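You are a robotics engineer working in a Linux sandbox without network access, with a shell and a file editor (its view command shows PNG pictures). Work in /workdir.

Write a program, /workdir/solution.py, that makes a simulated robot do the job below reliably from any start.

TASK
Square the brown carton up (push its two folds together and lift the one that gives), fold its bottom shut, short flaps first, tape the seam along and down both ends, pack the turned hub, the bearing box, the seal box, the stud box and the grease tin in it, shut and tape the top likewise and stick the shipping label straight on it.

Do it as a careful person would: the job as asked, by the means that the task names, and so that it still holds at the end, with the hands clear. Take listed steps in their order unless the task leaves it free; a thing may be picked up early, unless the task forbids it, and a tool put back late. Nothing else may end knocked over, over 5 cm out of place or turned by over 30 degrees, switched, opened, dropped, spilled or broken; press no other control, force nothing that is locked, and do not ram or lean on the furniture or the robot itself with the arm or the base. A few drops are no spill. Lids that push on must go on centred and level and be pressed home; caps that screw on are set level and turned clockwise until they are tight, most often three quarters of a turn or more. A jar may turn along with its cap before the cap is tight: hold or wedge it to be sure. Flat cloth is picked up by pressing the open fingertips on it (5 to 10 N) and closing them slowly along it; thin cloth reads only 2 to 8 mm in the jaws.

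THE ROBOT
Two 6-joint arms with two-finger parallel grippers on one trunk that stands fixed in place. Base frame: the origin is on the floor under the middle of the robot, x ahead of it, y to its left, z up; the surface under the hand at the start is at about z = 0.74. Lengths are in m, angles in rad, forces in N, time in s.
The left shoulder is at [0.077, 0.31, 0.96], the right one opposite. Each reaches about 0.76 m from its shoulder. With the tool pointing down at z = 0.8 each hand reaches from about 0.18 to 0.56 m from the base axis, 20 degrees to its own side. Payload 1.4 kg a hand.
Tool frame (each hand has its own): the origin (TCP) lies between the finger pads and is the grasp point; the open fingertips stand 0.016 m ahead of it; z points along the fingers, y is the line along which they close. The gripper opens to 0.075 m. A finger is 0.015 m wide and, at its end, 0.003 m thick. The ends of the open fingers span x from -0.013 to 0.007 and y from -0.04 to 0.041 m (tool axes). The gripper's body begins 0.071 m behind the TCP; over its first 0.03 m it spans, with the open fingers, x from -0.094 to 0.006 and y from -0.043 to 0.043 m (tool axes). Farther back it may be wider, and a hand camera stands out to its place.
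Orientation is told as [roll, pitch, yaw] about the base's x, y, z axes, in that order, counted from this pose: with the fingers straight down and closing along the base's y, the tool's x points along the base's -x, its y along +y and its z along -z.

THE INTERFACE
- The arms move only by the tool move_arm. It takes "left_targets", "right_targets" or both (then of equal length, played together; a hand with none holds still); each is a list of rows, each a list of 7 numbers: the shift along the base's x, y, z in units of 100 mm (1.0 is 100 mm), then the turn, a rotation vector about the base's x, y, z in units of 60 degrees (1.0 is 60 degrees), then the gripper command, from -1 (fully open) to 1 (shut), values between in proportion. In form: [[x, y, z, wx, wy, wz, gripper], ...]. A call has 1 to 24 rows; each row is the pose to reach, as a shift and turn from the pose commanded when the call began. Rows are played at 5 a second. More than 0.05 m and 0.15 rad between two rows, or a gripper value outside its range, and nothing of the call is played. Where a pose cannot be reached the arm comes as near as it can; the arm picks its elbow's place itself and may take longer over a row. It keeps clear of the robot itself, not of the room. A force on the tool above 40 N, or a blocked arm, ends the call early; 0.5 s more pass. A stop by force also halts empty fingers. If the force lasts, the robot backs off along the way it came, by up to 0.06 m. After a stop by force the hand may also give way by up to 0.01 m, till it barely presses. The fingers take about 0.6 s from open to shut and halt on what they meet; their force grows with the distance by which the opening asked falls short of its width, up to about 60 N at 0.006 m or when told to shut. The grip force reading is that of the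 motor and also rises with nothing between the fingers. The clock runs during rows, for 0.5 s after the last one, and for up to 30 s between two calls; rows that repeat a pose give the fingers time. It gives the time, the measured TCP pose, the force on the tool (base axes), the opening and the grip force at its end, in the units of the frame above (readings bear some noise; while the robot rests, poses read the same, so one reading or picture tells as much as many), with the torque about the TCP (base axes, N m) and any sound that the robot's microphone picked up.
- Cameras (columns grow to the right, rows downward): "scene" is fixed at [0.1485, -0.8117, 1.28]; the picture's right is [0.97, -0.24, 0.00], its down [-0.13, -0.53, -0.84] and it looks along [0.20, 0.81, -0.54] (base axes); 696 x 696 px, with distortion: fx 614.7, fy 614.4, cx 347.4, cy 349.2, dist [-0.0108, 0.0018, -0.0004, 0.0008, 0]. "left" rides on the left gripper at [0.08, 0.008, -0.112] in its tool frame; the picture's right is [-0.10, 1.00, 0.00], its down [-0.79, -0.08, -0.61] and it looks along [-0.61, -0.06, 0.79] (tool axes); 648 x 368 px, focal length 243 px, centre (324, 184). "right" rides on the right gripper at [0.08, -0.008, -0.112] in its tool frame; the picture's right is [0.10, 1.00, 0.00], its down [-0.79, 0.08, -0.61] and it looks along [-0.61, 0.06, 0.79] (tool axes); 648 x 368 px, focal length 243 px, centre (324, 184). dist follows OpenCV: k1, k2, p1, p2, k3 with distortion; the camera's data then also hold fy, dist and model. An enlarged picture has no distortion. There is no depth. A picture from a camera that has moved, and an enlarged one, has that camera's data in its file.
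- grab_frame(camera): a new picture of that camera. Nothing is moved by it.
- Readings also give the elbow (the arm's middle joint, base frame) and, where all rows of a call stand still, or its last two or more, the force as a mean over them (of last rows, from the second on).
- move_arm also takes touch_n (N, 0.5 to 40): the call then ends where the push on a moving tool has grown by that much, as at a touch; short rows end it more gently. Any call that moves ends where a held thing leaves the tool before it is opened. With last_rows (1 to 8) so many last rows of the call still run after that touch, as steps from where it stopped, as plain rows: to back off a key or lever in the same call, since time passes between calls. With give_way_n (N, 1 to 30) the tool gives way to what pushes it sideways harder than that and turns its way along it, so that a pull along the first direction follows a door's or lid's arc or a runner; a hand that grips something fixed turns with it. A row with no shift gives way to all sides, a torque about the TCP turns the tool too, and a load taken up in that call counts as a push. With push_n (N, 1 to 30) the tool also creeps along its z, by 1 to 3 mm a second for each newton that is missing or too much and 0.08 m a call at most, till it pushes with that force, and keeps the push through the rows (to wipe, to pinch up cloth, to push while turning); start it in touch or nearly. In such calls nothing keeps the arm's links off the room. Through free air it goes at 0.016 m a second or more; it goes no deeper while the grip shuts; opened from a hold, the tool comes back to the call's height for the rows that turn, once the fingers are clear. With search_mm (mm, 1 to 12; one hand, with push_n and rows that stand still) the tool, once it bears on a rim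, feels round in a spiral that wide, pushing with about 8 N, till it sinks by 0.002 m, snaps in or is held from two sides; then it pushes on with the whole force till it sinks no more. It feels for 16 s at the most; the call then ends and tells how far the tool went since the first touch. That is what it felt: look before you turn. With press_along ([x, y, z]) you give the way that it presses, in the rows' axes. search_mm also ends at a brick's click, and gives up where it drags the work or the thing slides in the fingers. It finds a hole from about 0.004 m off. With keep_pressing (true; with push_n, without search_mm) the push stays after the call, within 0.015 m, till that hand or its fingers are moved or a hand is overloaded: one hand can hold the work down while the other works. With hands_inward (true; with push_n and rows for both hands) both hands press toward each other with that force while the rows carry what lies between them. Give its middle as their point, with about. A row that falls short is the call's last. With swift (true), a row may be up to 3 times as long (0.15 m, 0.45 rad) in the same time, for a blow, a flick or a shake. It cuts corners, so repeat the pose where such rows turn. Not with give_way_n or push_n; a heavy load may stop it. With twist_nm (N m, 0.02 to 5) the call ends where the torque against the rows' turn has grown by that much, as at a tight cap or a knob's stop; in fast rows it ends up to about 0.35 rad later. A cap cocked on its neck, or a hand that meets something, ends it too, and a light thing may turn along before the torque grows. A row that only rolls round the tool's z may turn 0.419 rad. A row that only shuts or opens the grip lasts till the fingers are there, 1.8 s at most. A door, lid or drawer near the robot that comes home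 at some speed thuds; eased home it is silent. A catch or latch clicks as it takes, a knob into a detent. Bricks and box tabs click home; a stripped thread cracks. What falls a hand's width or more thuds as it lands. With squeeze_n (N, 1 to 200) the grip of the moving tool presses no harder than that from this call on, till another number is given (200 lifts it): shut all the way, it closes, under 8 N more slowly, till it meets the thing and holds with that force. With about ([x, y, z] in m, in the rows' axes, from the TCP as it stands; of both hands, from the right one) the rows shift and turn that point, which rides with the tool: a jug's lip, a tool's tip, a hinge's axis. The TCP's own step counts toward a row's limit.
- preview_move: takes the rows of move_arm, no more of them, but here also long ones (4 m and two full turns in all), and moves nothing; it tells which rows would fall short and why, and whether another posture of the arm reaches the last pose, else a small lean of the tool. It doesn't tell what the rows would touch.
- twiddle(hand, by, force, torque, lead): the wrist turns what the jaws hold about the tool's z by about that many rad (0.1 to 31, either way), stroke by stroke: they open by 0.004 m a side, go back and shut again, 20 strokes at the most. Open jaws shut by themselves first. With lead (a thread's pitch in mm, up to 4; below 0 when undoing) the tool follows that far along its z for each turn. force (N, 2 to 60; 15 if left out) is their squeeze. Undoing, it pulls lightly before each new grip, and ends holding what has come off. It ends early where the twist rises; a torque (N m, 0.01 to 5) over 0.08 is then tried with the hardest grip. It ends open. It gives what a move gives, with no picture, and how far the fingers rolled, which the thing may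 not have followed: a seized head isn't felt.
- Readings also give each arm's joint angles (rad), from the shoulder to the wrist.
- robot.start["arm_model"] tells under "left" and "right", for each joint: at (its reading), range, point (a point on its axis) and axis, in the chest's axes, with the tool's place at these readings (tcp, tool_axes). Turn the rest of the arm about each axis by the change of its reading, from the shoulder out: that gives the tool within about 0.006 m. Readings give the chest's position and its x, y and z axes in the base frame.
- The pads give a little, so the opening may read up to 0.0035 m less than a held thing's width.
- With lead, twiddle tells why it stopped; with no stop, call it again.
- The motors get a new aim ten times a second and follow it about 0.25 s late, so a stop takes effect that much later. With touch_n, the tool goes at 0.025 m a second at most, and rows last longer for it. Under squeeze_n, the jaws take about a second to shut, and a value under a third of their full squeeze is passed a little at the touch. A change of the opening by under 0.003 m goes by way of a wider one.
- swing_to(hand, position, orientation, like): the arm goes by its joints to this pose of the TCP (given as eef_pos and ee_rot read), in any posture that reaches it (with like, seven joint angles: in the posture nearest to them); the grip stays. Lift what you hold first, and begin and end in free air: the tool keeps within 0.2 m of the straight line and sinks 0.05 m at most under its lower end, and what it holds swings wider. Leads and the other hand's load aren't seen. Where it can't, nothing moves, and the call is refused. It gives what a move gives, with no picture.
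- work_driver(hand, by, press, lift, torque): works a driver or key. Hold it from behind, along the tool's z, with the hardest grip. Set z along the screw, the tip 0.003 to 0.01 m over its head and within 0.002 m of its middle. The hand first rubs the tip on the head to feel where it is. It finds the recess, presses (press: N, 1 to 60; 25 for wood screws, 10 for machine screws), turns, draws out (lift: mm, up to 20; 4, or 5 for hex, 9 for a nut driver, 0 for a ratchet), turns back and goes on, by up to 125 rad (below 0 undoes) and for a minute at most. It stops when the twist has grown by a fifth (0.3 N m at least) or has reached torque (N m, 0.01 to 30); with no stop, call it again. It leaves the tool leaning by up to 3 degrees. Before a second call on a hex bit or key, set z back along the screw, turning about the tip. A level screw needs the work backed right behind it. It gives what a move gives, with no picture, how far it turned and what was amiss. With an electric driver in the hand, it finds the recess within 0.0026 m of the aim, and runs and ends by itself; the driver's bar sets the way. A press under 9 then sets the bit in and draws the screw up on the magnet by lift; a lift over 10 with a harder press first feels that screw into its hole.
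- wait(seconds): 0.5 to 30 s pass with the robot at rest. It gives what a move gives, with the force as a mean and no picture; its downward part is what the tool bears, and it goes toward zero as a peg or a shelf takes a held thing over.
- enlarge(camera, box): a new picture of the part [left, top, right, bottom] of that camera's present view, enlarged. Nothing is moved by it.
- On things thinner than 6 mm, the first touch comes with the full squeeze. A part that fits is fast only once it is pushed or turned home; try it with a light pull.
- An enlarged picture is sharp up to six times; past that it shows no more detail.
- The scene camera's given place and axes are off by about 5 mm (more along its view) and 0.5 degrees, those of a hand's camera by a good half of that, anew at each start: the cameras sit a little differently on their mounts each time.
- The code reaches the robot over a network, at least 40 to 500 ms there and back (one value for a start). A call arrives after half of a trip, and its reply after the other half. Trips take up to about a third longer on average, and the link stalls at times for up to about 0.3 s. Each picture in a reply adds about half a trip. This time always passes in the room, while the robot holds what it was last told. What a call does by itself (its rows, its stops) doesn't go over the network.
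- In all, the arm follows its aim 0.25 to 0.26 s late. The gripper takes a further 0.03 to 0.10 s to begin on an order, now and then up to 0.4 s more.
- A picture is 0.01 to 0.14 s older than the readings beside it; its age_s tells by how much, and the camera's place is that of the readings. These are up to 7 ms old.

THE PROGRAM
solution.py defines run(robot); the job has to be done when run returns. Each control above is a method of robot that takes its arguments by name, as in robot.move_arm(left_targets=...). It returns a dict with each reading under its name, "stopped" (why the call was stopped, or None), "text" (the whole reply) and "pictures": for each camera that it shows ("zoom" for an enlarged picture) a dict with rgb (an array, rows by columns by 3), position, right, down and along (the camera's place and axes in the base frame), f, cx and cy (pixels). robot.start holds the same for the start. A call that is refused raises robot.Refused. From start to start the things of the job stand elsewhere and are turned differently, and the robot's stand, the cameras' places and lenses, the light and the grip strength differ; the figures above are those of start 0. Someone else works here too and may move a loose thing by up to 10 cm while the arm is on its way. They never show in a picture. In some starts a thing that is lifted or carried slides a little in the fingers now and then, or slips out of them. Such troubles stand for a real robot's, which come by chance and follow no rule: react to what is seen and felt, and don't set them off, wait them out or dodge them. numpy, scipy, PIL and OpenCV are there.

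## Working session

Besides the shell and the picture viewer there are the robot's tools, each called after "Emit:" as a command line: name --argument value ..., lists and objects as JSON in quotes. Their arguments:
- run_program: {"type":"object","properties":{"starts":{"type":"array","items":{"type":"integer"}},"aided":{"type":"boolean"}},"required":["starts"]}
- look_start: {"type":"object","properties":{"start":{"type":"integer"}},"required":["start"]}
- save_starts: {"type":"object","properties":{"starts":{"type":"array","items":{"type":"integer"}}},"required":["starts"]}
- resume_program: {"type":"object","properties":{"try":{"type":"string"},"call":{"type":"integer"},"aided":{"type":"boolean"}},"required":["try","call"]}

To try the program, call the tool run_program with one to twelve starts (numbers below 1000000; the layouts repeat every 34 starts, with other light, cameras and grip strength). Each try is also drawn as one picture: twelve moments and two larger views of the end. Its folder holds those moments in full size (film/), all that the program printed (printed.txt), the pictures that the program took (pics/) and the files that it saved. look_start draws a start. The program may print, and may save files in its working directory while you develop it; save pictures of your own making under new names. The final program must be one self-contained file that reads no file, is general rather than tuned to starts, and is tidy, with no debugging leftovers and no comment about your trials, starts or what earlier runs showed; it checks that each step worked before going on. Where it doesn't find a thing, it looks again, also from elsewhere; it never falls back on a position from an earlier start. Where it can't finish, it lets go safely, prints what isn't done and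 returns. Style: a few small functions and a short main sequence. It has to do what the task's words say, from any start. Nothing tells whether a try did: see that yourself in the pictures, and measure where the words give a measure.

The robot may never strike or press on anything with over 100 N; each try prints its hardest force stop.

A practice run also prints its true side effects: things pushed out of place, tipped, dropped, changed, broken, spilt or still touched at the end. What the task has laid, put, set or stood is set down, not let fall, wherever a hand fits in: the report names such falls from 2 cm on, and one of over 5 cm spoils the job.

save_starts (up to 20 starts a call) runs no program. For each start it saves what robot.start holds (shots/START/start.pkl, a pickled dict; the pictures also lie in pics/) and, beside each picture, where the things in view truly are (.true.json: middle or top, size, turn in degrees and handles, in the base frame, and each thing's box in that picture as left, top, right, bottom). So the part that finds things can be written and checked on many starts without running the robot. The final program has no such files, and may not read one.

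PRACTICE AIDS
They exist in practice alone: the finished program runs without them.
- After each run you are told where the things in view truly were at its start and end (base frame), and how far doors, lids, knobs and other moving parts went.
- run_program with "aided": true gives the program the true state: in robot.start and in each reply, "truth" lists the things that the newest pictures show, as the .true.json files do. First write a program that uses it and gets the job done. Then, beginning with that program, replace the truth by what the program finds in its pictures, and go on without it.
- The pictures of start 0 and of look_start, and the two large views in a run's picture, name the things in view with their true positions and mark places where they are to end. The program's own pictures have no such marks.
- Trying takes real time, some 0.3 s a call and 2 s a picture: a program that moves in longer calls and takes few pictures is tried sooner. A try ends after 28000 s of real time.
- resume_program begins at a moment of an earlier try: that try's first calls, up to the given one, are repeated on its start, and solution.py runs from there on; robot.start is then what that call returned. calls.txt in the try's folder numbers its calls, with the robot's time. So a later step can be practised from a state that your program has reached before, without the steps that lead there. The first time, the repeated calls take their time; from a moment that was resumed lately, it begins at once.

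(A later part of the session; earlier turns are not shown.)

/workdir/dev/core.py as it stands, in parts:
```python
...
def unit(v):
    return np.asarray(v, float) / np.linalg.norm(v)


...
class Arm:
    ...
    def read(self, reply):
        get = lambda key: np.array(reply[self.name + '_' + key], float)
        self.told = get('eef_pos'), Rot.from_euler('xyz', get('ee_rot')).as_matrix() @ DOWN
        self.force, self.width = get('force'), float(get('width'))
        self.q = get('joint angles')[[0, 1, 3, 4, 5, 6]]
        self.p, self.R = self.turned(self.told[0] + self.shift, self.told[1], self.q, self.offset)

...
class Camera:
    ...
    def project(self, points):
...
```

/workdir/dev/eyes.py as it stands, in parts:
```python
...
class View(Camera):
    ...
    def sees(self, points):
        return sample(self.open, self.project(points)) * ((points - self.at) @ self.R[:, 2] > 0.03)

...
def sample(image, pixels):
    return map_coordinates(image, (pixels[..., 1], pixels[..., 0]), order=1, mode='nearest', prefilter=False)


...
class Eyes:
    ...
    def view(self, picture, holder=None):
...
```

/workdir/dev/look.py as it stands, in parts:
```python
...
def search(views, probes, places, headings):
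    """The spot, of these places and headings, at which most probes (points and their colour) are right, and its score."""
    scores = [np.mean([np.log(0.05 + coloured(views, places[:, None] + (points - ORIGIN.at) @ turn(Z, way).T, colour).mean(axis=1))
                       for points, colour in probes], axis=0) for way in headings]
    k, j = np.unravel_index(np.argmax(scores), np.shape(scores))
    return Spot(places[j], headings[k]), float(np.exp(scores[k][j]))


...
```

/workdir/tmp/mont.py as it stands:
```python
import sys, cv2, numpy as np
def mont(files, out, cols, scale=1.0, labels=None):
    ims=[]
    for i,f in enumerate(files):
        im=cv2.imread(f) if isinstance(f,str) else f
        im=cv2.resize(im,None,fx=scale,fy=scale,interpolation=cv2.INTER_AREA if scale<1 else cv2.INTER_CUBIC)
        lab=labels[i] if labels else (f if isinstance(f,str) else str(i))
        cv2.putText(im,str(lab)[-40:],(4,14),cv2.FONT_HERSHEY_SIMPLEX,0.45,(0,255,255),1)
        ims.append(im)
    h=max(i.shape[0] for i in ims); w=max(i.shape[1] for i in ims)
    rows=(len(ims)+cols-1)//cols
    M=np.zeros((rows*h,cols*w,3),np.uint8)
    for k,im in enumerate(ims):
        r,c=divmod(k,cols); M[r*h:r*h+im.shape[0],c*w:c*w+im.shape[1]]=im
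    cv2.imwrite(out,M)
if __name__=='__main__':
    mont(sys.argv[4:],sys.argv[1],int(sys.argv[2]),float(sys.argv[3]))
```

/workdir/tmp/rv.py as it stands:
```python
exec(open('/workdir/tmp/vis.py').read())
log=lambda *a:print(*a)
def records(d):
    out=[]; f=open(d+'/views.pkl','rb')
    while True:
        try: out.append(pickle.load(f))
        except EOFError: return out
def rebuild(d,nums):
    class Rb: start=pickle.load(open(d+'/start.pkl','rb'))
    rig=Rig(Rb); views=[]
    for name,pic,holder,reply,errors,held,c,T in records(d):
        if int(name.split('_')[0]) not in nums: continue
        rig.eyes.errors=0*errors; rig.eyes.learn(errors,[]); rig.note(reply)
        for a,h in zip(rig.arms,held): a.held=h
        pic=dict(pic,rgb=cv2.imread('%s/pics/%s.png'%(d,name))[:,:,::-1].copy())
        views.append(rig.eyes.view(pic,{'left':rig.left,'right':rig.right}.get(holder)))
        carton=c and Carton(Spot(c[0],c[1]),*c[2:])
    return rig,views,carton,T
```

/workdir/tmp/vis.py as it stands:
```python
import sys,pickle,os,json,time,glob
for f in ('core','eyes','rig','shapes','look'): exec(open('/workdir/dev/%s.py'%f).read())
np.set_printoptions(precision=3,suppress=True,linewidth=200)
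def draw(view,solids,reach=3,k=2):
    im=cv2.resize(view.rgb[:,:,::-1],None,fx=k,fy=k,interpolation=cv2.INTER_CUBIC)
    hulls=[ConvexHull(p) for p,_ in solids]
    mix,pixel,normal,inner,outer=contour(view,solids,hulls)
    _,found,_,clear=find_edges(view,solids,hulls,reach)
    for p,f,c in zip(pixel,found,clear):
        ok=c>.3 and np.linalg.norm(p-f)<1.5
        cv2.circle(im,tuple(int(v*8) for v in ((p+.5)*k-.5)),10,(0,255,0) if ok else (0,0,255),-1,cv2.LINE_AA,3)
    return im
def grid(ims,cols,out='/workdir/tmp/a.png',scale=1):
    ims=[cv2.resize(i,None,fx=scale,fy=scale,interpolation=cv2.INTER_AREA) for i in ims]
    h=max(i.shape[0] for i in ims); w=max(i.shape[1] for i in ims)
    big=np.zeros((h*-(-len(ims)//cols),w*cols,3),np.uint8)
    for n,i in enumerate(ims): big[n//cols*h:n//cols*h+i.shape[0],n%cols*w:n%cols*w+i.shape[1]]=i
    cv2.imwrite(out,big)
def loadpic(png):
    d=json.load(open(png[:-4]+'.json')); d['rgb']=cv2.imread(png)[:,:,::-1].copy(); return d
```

View /workdir/tmp/a.png

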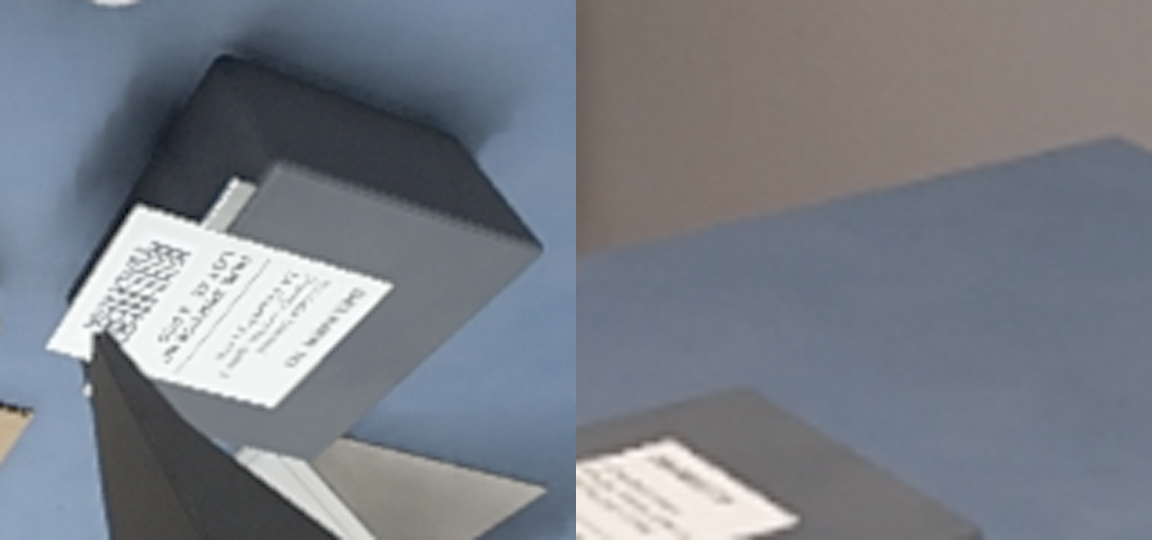

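```bash
cd /workdir && p=runs/058_start41/pics; q=runs/057_start41/pics; python3 tmp/mont.py tmp/a.png 4 0.48 $p/383_zoom.png $p/392_zoom.png $p/413_zoom.png $p/422_zoom.png $p/429_zoom.png $p/356_zoom.png $q/700_zoom.png runs/057_start41/film/11*.png $p/357_left.png $p/402_right.png $p/430_right.png $q/688_right.png; grep -n "^find" runs/058_start41/trace.txt
```

```text
5:find [0.573 0.108 1.225] score 0.47 q 0.29
6:find [0.518 0.058 2.535] score 0.38 q 0.02
7:find [0.518 0.107 4.042] score 0.40 q 0.11
8:find [ 0.484  0.097 10.406] score 0.38 q 0.05
17:find [ 0.572  0.106 -0.587] score 0.63 q 0.57
```

View /workdir/tmp/a.png

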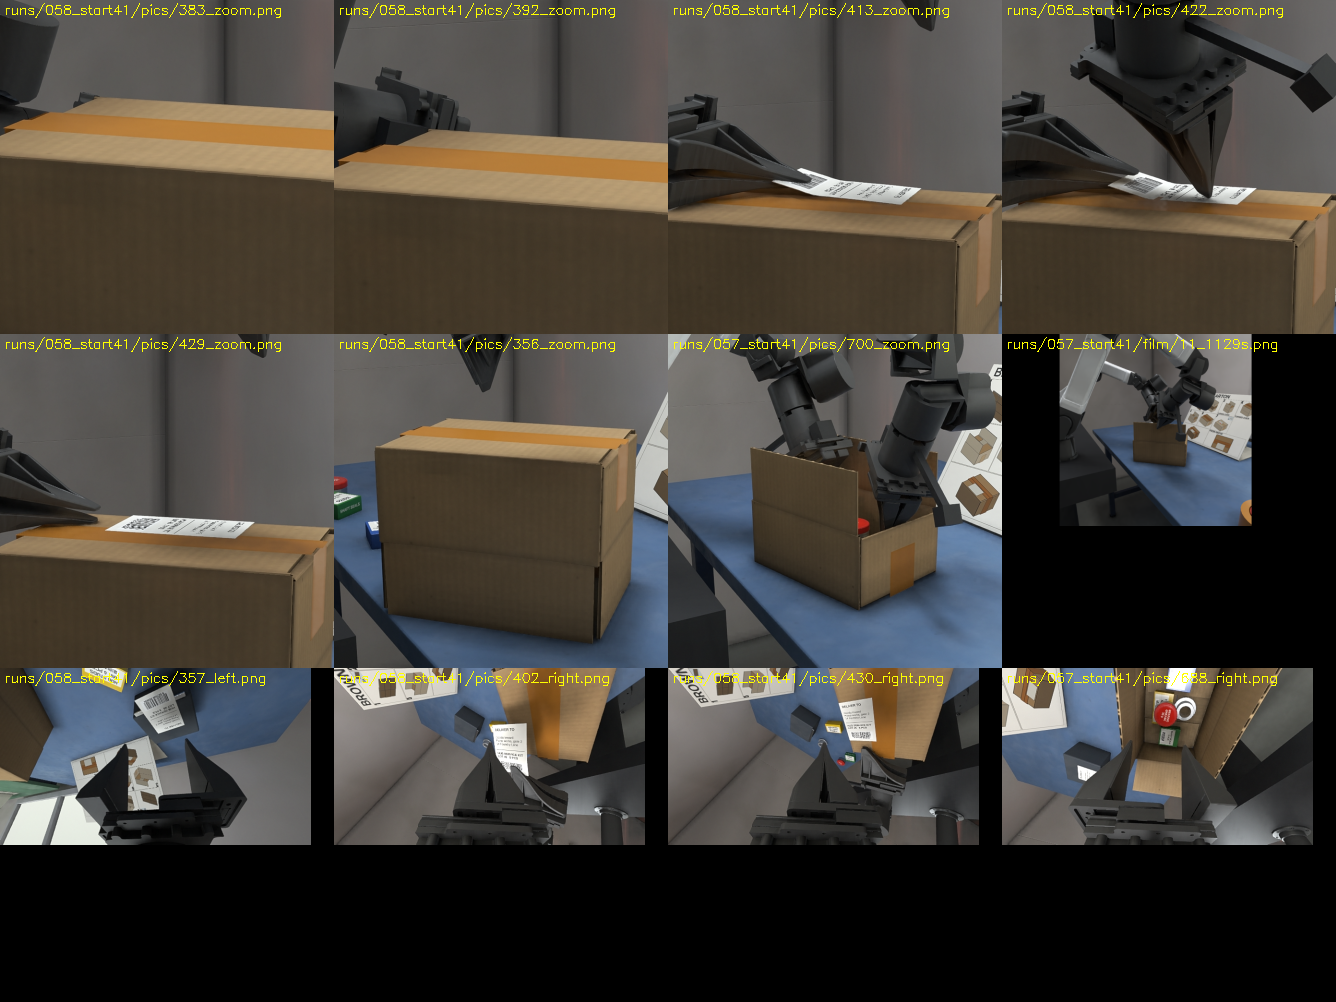

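```bash
cd /workdir && grep -A3 " max " runs/050_start41/trace.txt runs/050_start59/trace.txt -h | grep -E "^(shot|##)" | grep -E "lbf|rbf" | cut -c1-150; grep -B3 -A22 "^note 63" runs/057_start41/trace.txt | cut -c1-110 | head -16; echo; grep -A40 "===== long" runs/050_start41/trace.txt | cut -c1-100 | tail -22
```

```text
shot 182 max lbf=146 lw=90 rbf=150
shot 162 max lbf=152 lw=91 rbf=150
note 45 6 r0.064
L t1122 at 454,-193,866 e 10,-8,5 d -2,-2,0 F 6,2,4 w0.0 c61/9 
R t1122 at 391,-259,865 e 3,3,3 d 1,-1,0 F -4,-3,1 w0.0 c18/5 
note 63 7 r0.065
L t1124 at 444,-191,842 e 9,-11,-1 d -3,-2,-1 F 5,-2,5 w0.0 c61/10 
R t1124 at 389,-259,865 e 2,3,3 d 1,-1,0 F -3,-1,0 w0.0 c13/4 
note 85 8 r0.065
L t1126 at 453,-197,851 e 16,-24,15 d -5,-4,-1 F 0,1,2 w0.0 c133/23 stopped in row 8 (left hand): the arm was 
R t1126 at 373,-277,895 e -1,0,1 d 0,0,0 F 0,0,1 w0.0 c6/1 stopped in row 8 (left hand): the arm was blocked (
L t1128 at 453,-198,857 e 0,0,0 d 0,0,0 F 1,-2,2 w0.0 c6/2 
R t1129 at 373,-277,895 e 0,0,0 d 0,0,0 F 1,-1,-1 w0.0 c4/1 
note FAIL long2 Upset('stopped in row 8 (left hand): the arm was blocked (hand on something outside); the comm

L t320 at 425,-192,957 e 2,-1,3 d -1,-1,0 F 4,5,2 w0.0 c53/7 
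R t320 at 346,-258,937 e 2,2,3 d 1,-1,0 F -5,-3,2 w0.0 c20/6 
note 42 6 r0.065
L t322 at 412,-199,933 e 3,-7,-4 d -1,-1,-1 F 6,0,5 w0.0 c50/8 
R t322 at 346,-258,937 e 2,2,3 d 0,-1,0 F -3,-3,2 w0.0 c18/5 
note 69 6 r0.065
L t324 at 405,-191,915 e 9,-10,6 d -2,-2,0 F 2,2,6 w0.0 c60/10 
R t324 at 346,-257,937 e 2,2,3 d 1,0,0 F -2,-3,1 w0.0 c9/3 
note 85 7 r0.064
L t326 at 408,-187,911 e 6,-10,2 d -2,-2,0 F 0,-1,14 w0.0 c105/19 
R t326 at 329,-273,966 e 1,0,-1 d 0,0,0 F -1,-1,-2 w0.0 c5/1 
R t328 at 365,-240,970 e 2,3,2 d 1,-1,0 F -2,-4,0 w0.0 c28/7 
L t328 at 402,-191,912 e 1,-15,3 d -2,-2,-1 F 3,2,14 w0.0 c108/19 
note 30 6 r0.070
R t330 at 381,-226,955 e 4,5,7 d 1,-2,0 F -3,-2,4 w0.0 c20/5 
L t330 at 402,-191,912 e 1,-15,3 d -2,-2,-1 F 4,2,14 w0.0 c107/19 
note 51 6 r0.073
R t332 at 392,-221,933 e -2,14,5 d 3,0,1 F -3,0,5 w0.0 c20/5 
L t332 at 402,-192,912 e 0,-15,3 d -2,-1,-1 F 1,2,14 w0.0 c105/19 
note 71 6 r0.074
R t333 at 397,-227,912 e -4,16,3 d 3,0,1 F -2,2,5 w0.0 c21/4 
L t333 at 402,-191,911 e 1,-15,2 d -2,-2,-1 F 2,-1,15 w0.0 c104/19 
```

```bash
cd /workdir && python3 - <<'E'
import re,glob
ok=[];bl=[]
for f in sorted(glob.glob('runs/0[45]*/trace.txt')):
    for l in open(f):
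        m=re.search(r'^([LR]) t(\d+) .* F (\S+) .* c(\d+)/(\d+) ?(.*)',l)
        if not m: continue
        c=(int(m[4]),int(m[5]),m[1],m[3],f[5:8])
        if 'blocked' in m[6]:
            if ('left hand' in m[6])==(m[1]=='L'): bl.append(c)
        else: ok.append(c)
print('ok by dist',sorted(ok)[-8:]); print('ok by ang',sorted(ok,key=lambda c:c[1])[-8:]); print('blocked',bl)
E
grep -A12 "===== hold" runs/050_start41/trace.txt | cut -c1-100;  grep -E "^(L|gun|shot|##)" runs/055_start41/trace.txt | cut -c1-100 | head -60
```

```text
ok by dist [(286, 55, 'R', '-1,-3,-1', '056'), (286, 55, 'R', '-4,-3,-1', '056'), (301, 56, 'R', '-4,-3,-2', '056'), (303, 56, 'R', '3,3,1', '056'), (306, 50, 'R', '-1,-1,0', '056'), (306, 50, 'R', '-1,-1,0', '056'), (306, 50, 'R', '0,1,0', '056'), (474, 97, 'L', '0,1,19', '048')]
ok by ang [(286, 55, 'R', '-1,-3,-1', '056'), (303, 56, 'R', '3,3,1', '056'), (301, 56, 'R', '-4,-3,-2', '056'), (284, 59, 'R', '0,-1,1', '056'), (267, 59, 'R', '-3,-2,-1', '056'), (265, 59, 'R', '1,0,-1', '056'), (139, 61, 'R', '-1,2,-4', '045'), (474, 97, 'L', '0,1,19', '048')]
blocked [(124, 24, 'L', '0,0,-1', '051'), (84, 19, 'R', '1,0,-1', '056'), (133, 23, 'L', '0,1,2', '057')]
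===== hold t=380.60 cpu 23 17:37:03
R t387 at 403,-365,1059 e -2,-3,-1 d 1,1,0 F -2,3,-6 w21.5 c28/4 
R t392 at 498,-346,888 e -3,-2,-2 d 0,1,-1 F 2,-1,-3 w21.5 c33/8 
R t393 at 502,-334,874 e -3,-2,-1 d 0,1,0 F 2,-1,-3 w21.5 c32/8 
L t397 at 340,-148,995 e -5,6,0 d 0,0,0 F 1,-1,0 w74.7 c14/4 
carton q 0.59
carton sought q 0.72
## 264 0.397,-0.206,-49 w87 [48 87 50 89] err -1,1,-1 bbf=53 fbf=50 lbf=88 lw=89 rbf=90
L t401 at 345,-154,996 e 0,-1,1 d 0,0,0 F -1,2,-2 w74.7 c11/4 
L t402 at 347,-154,997 e 1,-1,2 d 0,0,0 F 0,1,-1 w74.7 c10/4 
L t403 at 346,-152,992 e 1,1,-3 d 0,0,0 F -1,2,-1 w74.7 c13/4 
L t407 at 344,-144,924 e -4,5,-12 d 2,1,0 F -1,1,7 w55.6 c47/7 
L t408 at 341,-144,912 e -6,6,-12 d 2,2,0 F 0,1,13 w43.4 c76/12 
gun in hand q0.60 [-1.715 -0.671  6.722] [-0.261  2.947  0.278] err [-1. -4. -1.]
gun [118.  -2. -47.] [ 4. -1. -5.] rip
gun [118.  -2. -34.] [ 2. -1. -6.] rip
gun [118.  -0. -14.] [ 4. -1. -6.] rip
gun [110.   2.   8.] [-1. -0. -5.] 
gun [84. -3. 16.] [ 1. -1. -5.] 
L t427 at 340,-144,912 e -8,4,0 d 1,2,0 F -2,2,15 w30.5 c86/13 
gun [93. -4.  9.] [-0. -0. -1.] 
gun [87. -0.  9.] [ 2. -0.  3.] rip
gun [61. -0.  8.] [2. 0. 3.] rip
gun [31.  0.  8.] [ 2. -0.  3.] rip
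gun [2. 1. 9.] [ 1. -0.  2.] rip
shot 297 half bbf=90 btf=3 fbf=90 lbf=90 lw=88 rbf=90
L t440 at 465,-102,961 e -2,0,1 d 0,0,0 F -5,2,-1 w0.3 c5/1 
gun [-31.  -3.   9.] [ 1. -0.  4.] rip
gun [-50.  -3.   9.] [ 2. -0.  1.] rip
gun [-76.   4.   9.] [1. 1. 1.] rip, rip
gun [-94.   6.   8.] [1. 0. 1.] rip
gun [-101.    3.    8.] [ 1. -1.  2.] 
gun [-96.   1.  21.] [ 1.  0. -3.] 
gun [-125.    0.   17.] [ 1. -0. -3.] 
L t455 at 388,-166,932 e 0,0,-3 d 0,0,0 F -3,2,0 w0.3 c9/2 
L t459 at 387,-162,910 e -1,4,1 d 2,1,1 F -1,1,16 w0.3 c96/14 
shot 309 steady bbf=90 fbf=90 lbf=90 lw=88 rbf=90
gun [-128.    1.   -1.] [ 2. -2. -4.] 
gun [-127.    0.  -13.] [-0. -1. -3.] 
gun [-119.   -3.  -14.] [-4.  0. -3.] 
gun [-118.   -1.  -13.] [-4. -0. -4.] 
L t465 at 385,-163,910 e -4,3,1 d 1,2,0 F 3,0,17 w0.3 c101/17 
gun [-117.    1.  -17.] [-4.  1. -7.] rip
gun [-117.    1.  -18.] [-6.  0. -2.] 
gun [-116.    0.  -25.] [-7.  1. -4.] rip
gun [-116.    0.  -33.] [-7.  0. -2.] 
gun [-116.    1.  -41.] [-8. -0. -2.] rip
gun [-116.    0.  -53.] [-7. -1. -3.] 
shot 321 finish bbf=90 fbf=90 ftf=2 lbf=90 lw=88 rbf=90
gun [-116.    2.  -57.] [-5. -1. -3.] snap
gun [-120.    2.  -54.] [-5. -1. -5.] 
L t477 at 386,-163,910 e -2,3,1 d 1,2,1 F -2,1,16 w0.3 c96/15 
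gun [-147.   -0.  -53.] [ 1. -2. -6.] 
gun [-176.    0.  -23.] [ 1.  0. -5.] 
gun [-179.    0.   38.] [ 1.  0. -7.] 
L t485 at 388,-166,957 e 0,0,-2 d 0,0,0 F -2,0,0 w0.3 c8/2 
## 332 0.398,-0.205,-48 w88 [87 87 88 89] err 0,3,-0 bbf=90 fbf=90 lbf=90 lw=88 rbf=90
L t493 at 372,6,1010 e -2,4,1 d 0,0,0 F 0,0,0 w75.0 c9/3 
L t497 at 360,361,1021 e 0,1,1 d 0,0,-1 F -1,0,-1 w75.0 c3/4 
```

```bash
cd /workdir && ls runs/055_start41/pics | grep png | tr '\n' ' '; cat > tmp/t1.py <<'E'
exec(open('/workdir/tmp/rv.py').read())
def strip(view,c,pts,side):
    f=lambda vs:np.array([sample(view.tint[...,k],view.project(pts[:,None]+np.outer(vs,side))).mean(axis=1) for k in (0,1)])
    d=f([-.014,-.007,.007,.014])-f([-.05,-.04,.04,.05]); return (d*100).round().astype(int).tolist(), view.sees(pts).round().astype(int)
for d,nums in (('runs/055_start41',[330,331,332,335]),('runs/058_start41',[356,402]),('runs/050_start41',[262,263])):
    rig,views,c,T=rebuild(d,nums); top=c.rim+.002; s=c.spot
    for v,n in zip(views,nums):
        print(d,n)
        for name,pts,nrm in (('top',[s(u,0,top) for u in np.linspace(-.09,.09,7)],Z),('R',[s(.107,0,top-z) for z in (.015,.025,.035,.045,.055,.07)],s.a),('L',[s(-.107,0,top-z) for z in (.015,.025,.035,.045,.055,.07)],-s.a)):
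            pts=np.array(pts)
            if unit(v.at-pts[2])@nrm>.15: print('  ',name,*strip(v,c,pts,s.n))
E
python3 tmp/t1.py
```

```text
280_zoom.png 281_left.png 282_right.png 297_zoom.png 309_zoom.png 321_zoom.png 330_zoom.png 331_left.png 332_right.png 334_left.png 348_zoom.png 349_right.png runs/055_start41 330
   top [[20, 18, 19, 20, 20, 20, 19], [-43, -41, -43, -46, -46, -44, -41]] [1 1 1 1 1 1 1]
   R [[6, 6, 6, 7, 6, 0], [0, 0, -1, -2, -2, -2]] [1 1 1 1 1 1]
runs/055_start41 331
   top [[19, 18, 19, 18, 13, 8, 7], [-36, -37, -38, -37, -21, -7, -4]] [1 1 1 1 1 1 1]
   L [[15, 6, -1, -4, -6, -6], [-31, -10, 0, 10, 13, 7]] [0 0 0 0 0 0]
runs/055_start41 332
   top [[-5, -17, 0, 0, 0, 0, 0], [0, 34, 0, 0, 0, 0, 0]] [0 0 0 0 0 0 0]
   L [[-26, -11, -19, -18, 0, 0], [-31, 11, 39, 37, 0, 0]] [0 0 0 0 0 0]
runs/058_start41 356
   top [[20, 21, 23, 21, 21, 20, 19], [-42, -48, -59, -49, -45, -43, -40]] [1 1 1 1 1 1 1]
   R [[5, 6, 6, 7, 7, 0], [1, 1, 0, 0, -1, 0]] [1 1 1 1 1 1]
runs/058_start41 402
   top [[26, 28, 32, 32, 22, 22, 22], [-55, -62, -68, -67, -54, -57, -49]] [1 1 1 1 1 1 1]
   R [[21, 21, 22, 23, 23, 20], [-45, -49, -53, -57, -61, -57]] [0 0 0 0 0 0]
runs/050_start41 262
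   top [[0, 0, 0, 0, 0, 0, -1], [0, 0, 0, 0, 1, -1, -3]] [1 1 1 1 1 1 1]
   R [[0, 1, 0, 1, 0, 0], [0, 0, 1, 1, 1, 0]] [1 1 1 1 1 1]
runs/050_start41 263
   top [[-5, -2, -1, 18, 9, 0, 1], [5, 3, 1, -38, -21, 0, 1]] [1 1 1 1 1 1 0]
   L [[0, 0, 0, 0, -1, -1], [0, -1, -1, 0, -1, -1]] [0 0 0 0 0 0]
```

```bash
cd /workdir && p=runs/055_start41/pics; python3 tmp/mont.py tmp/a.png 2 0.9 $p/334_left.png $p/331_left.png
```

```text
(no output)
```

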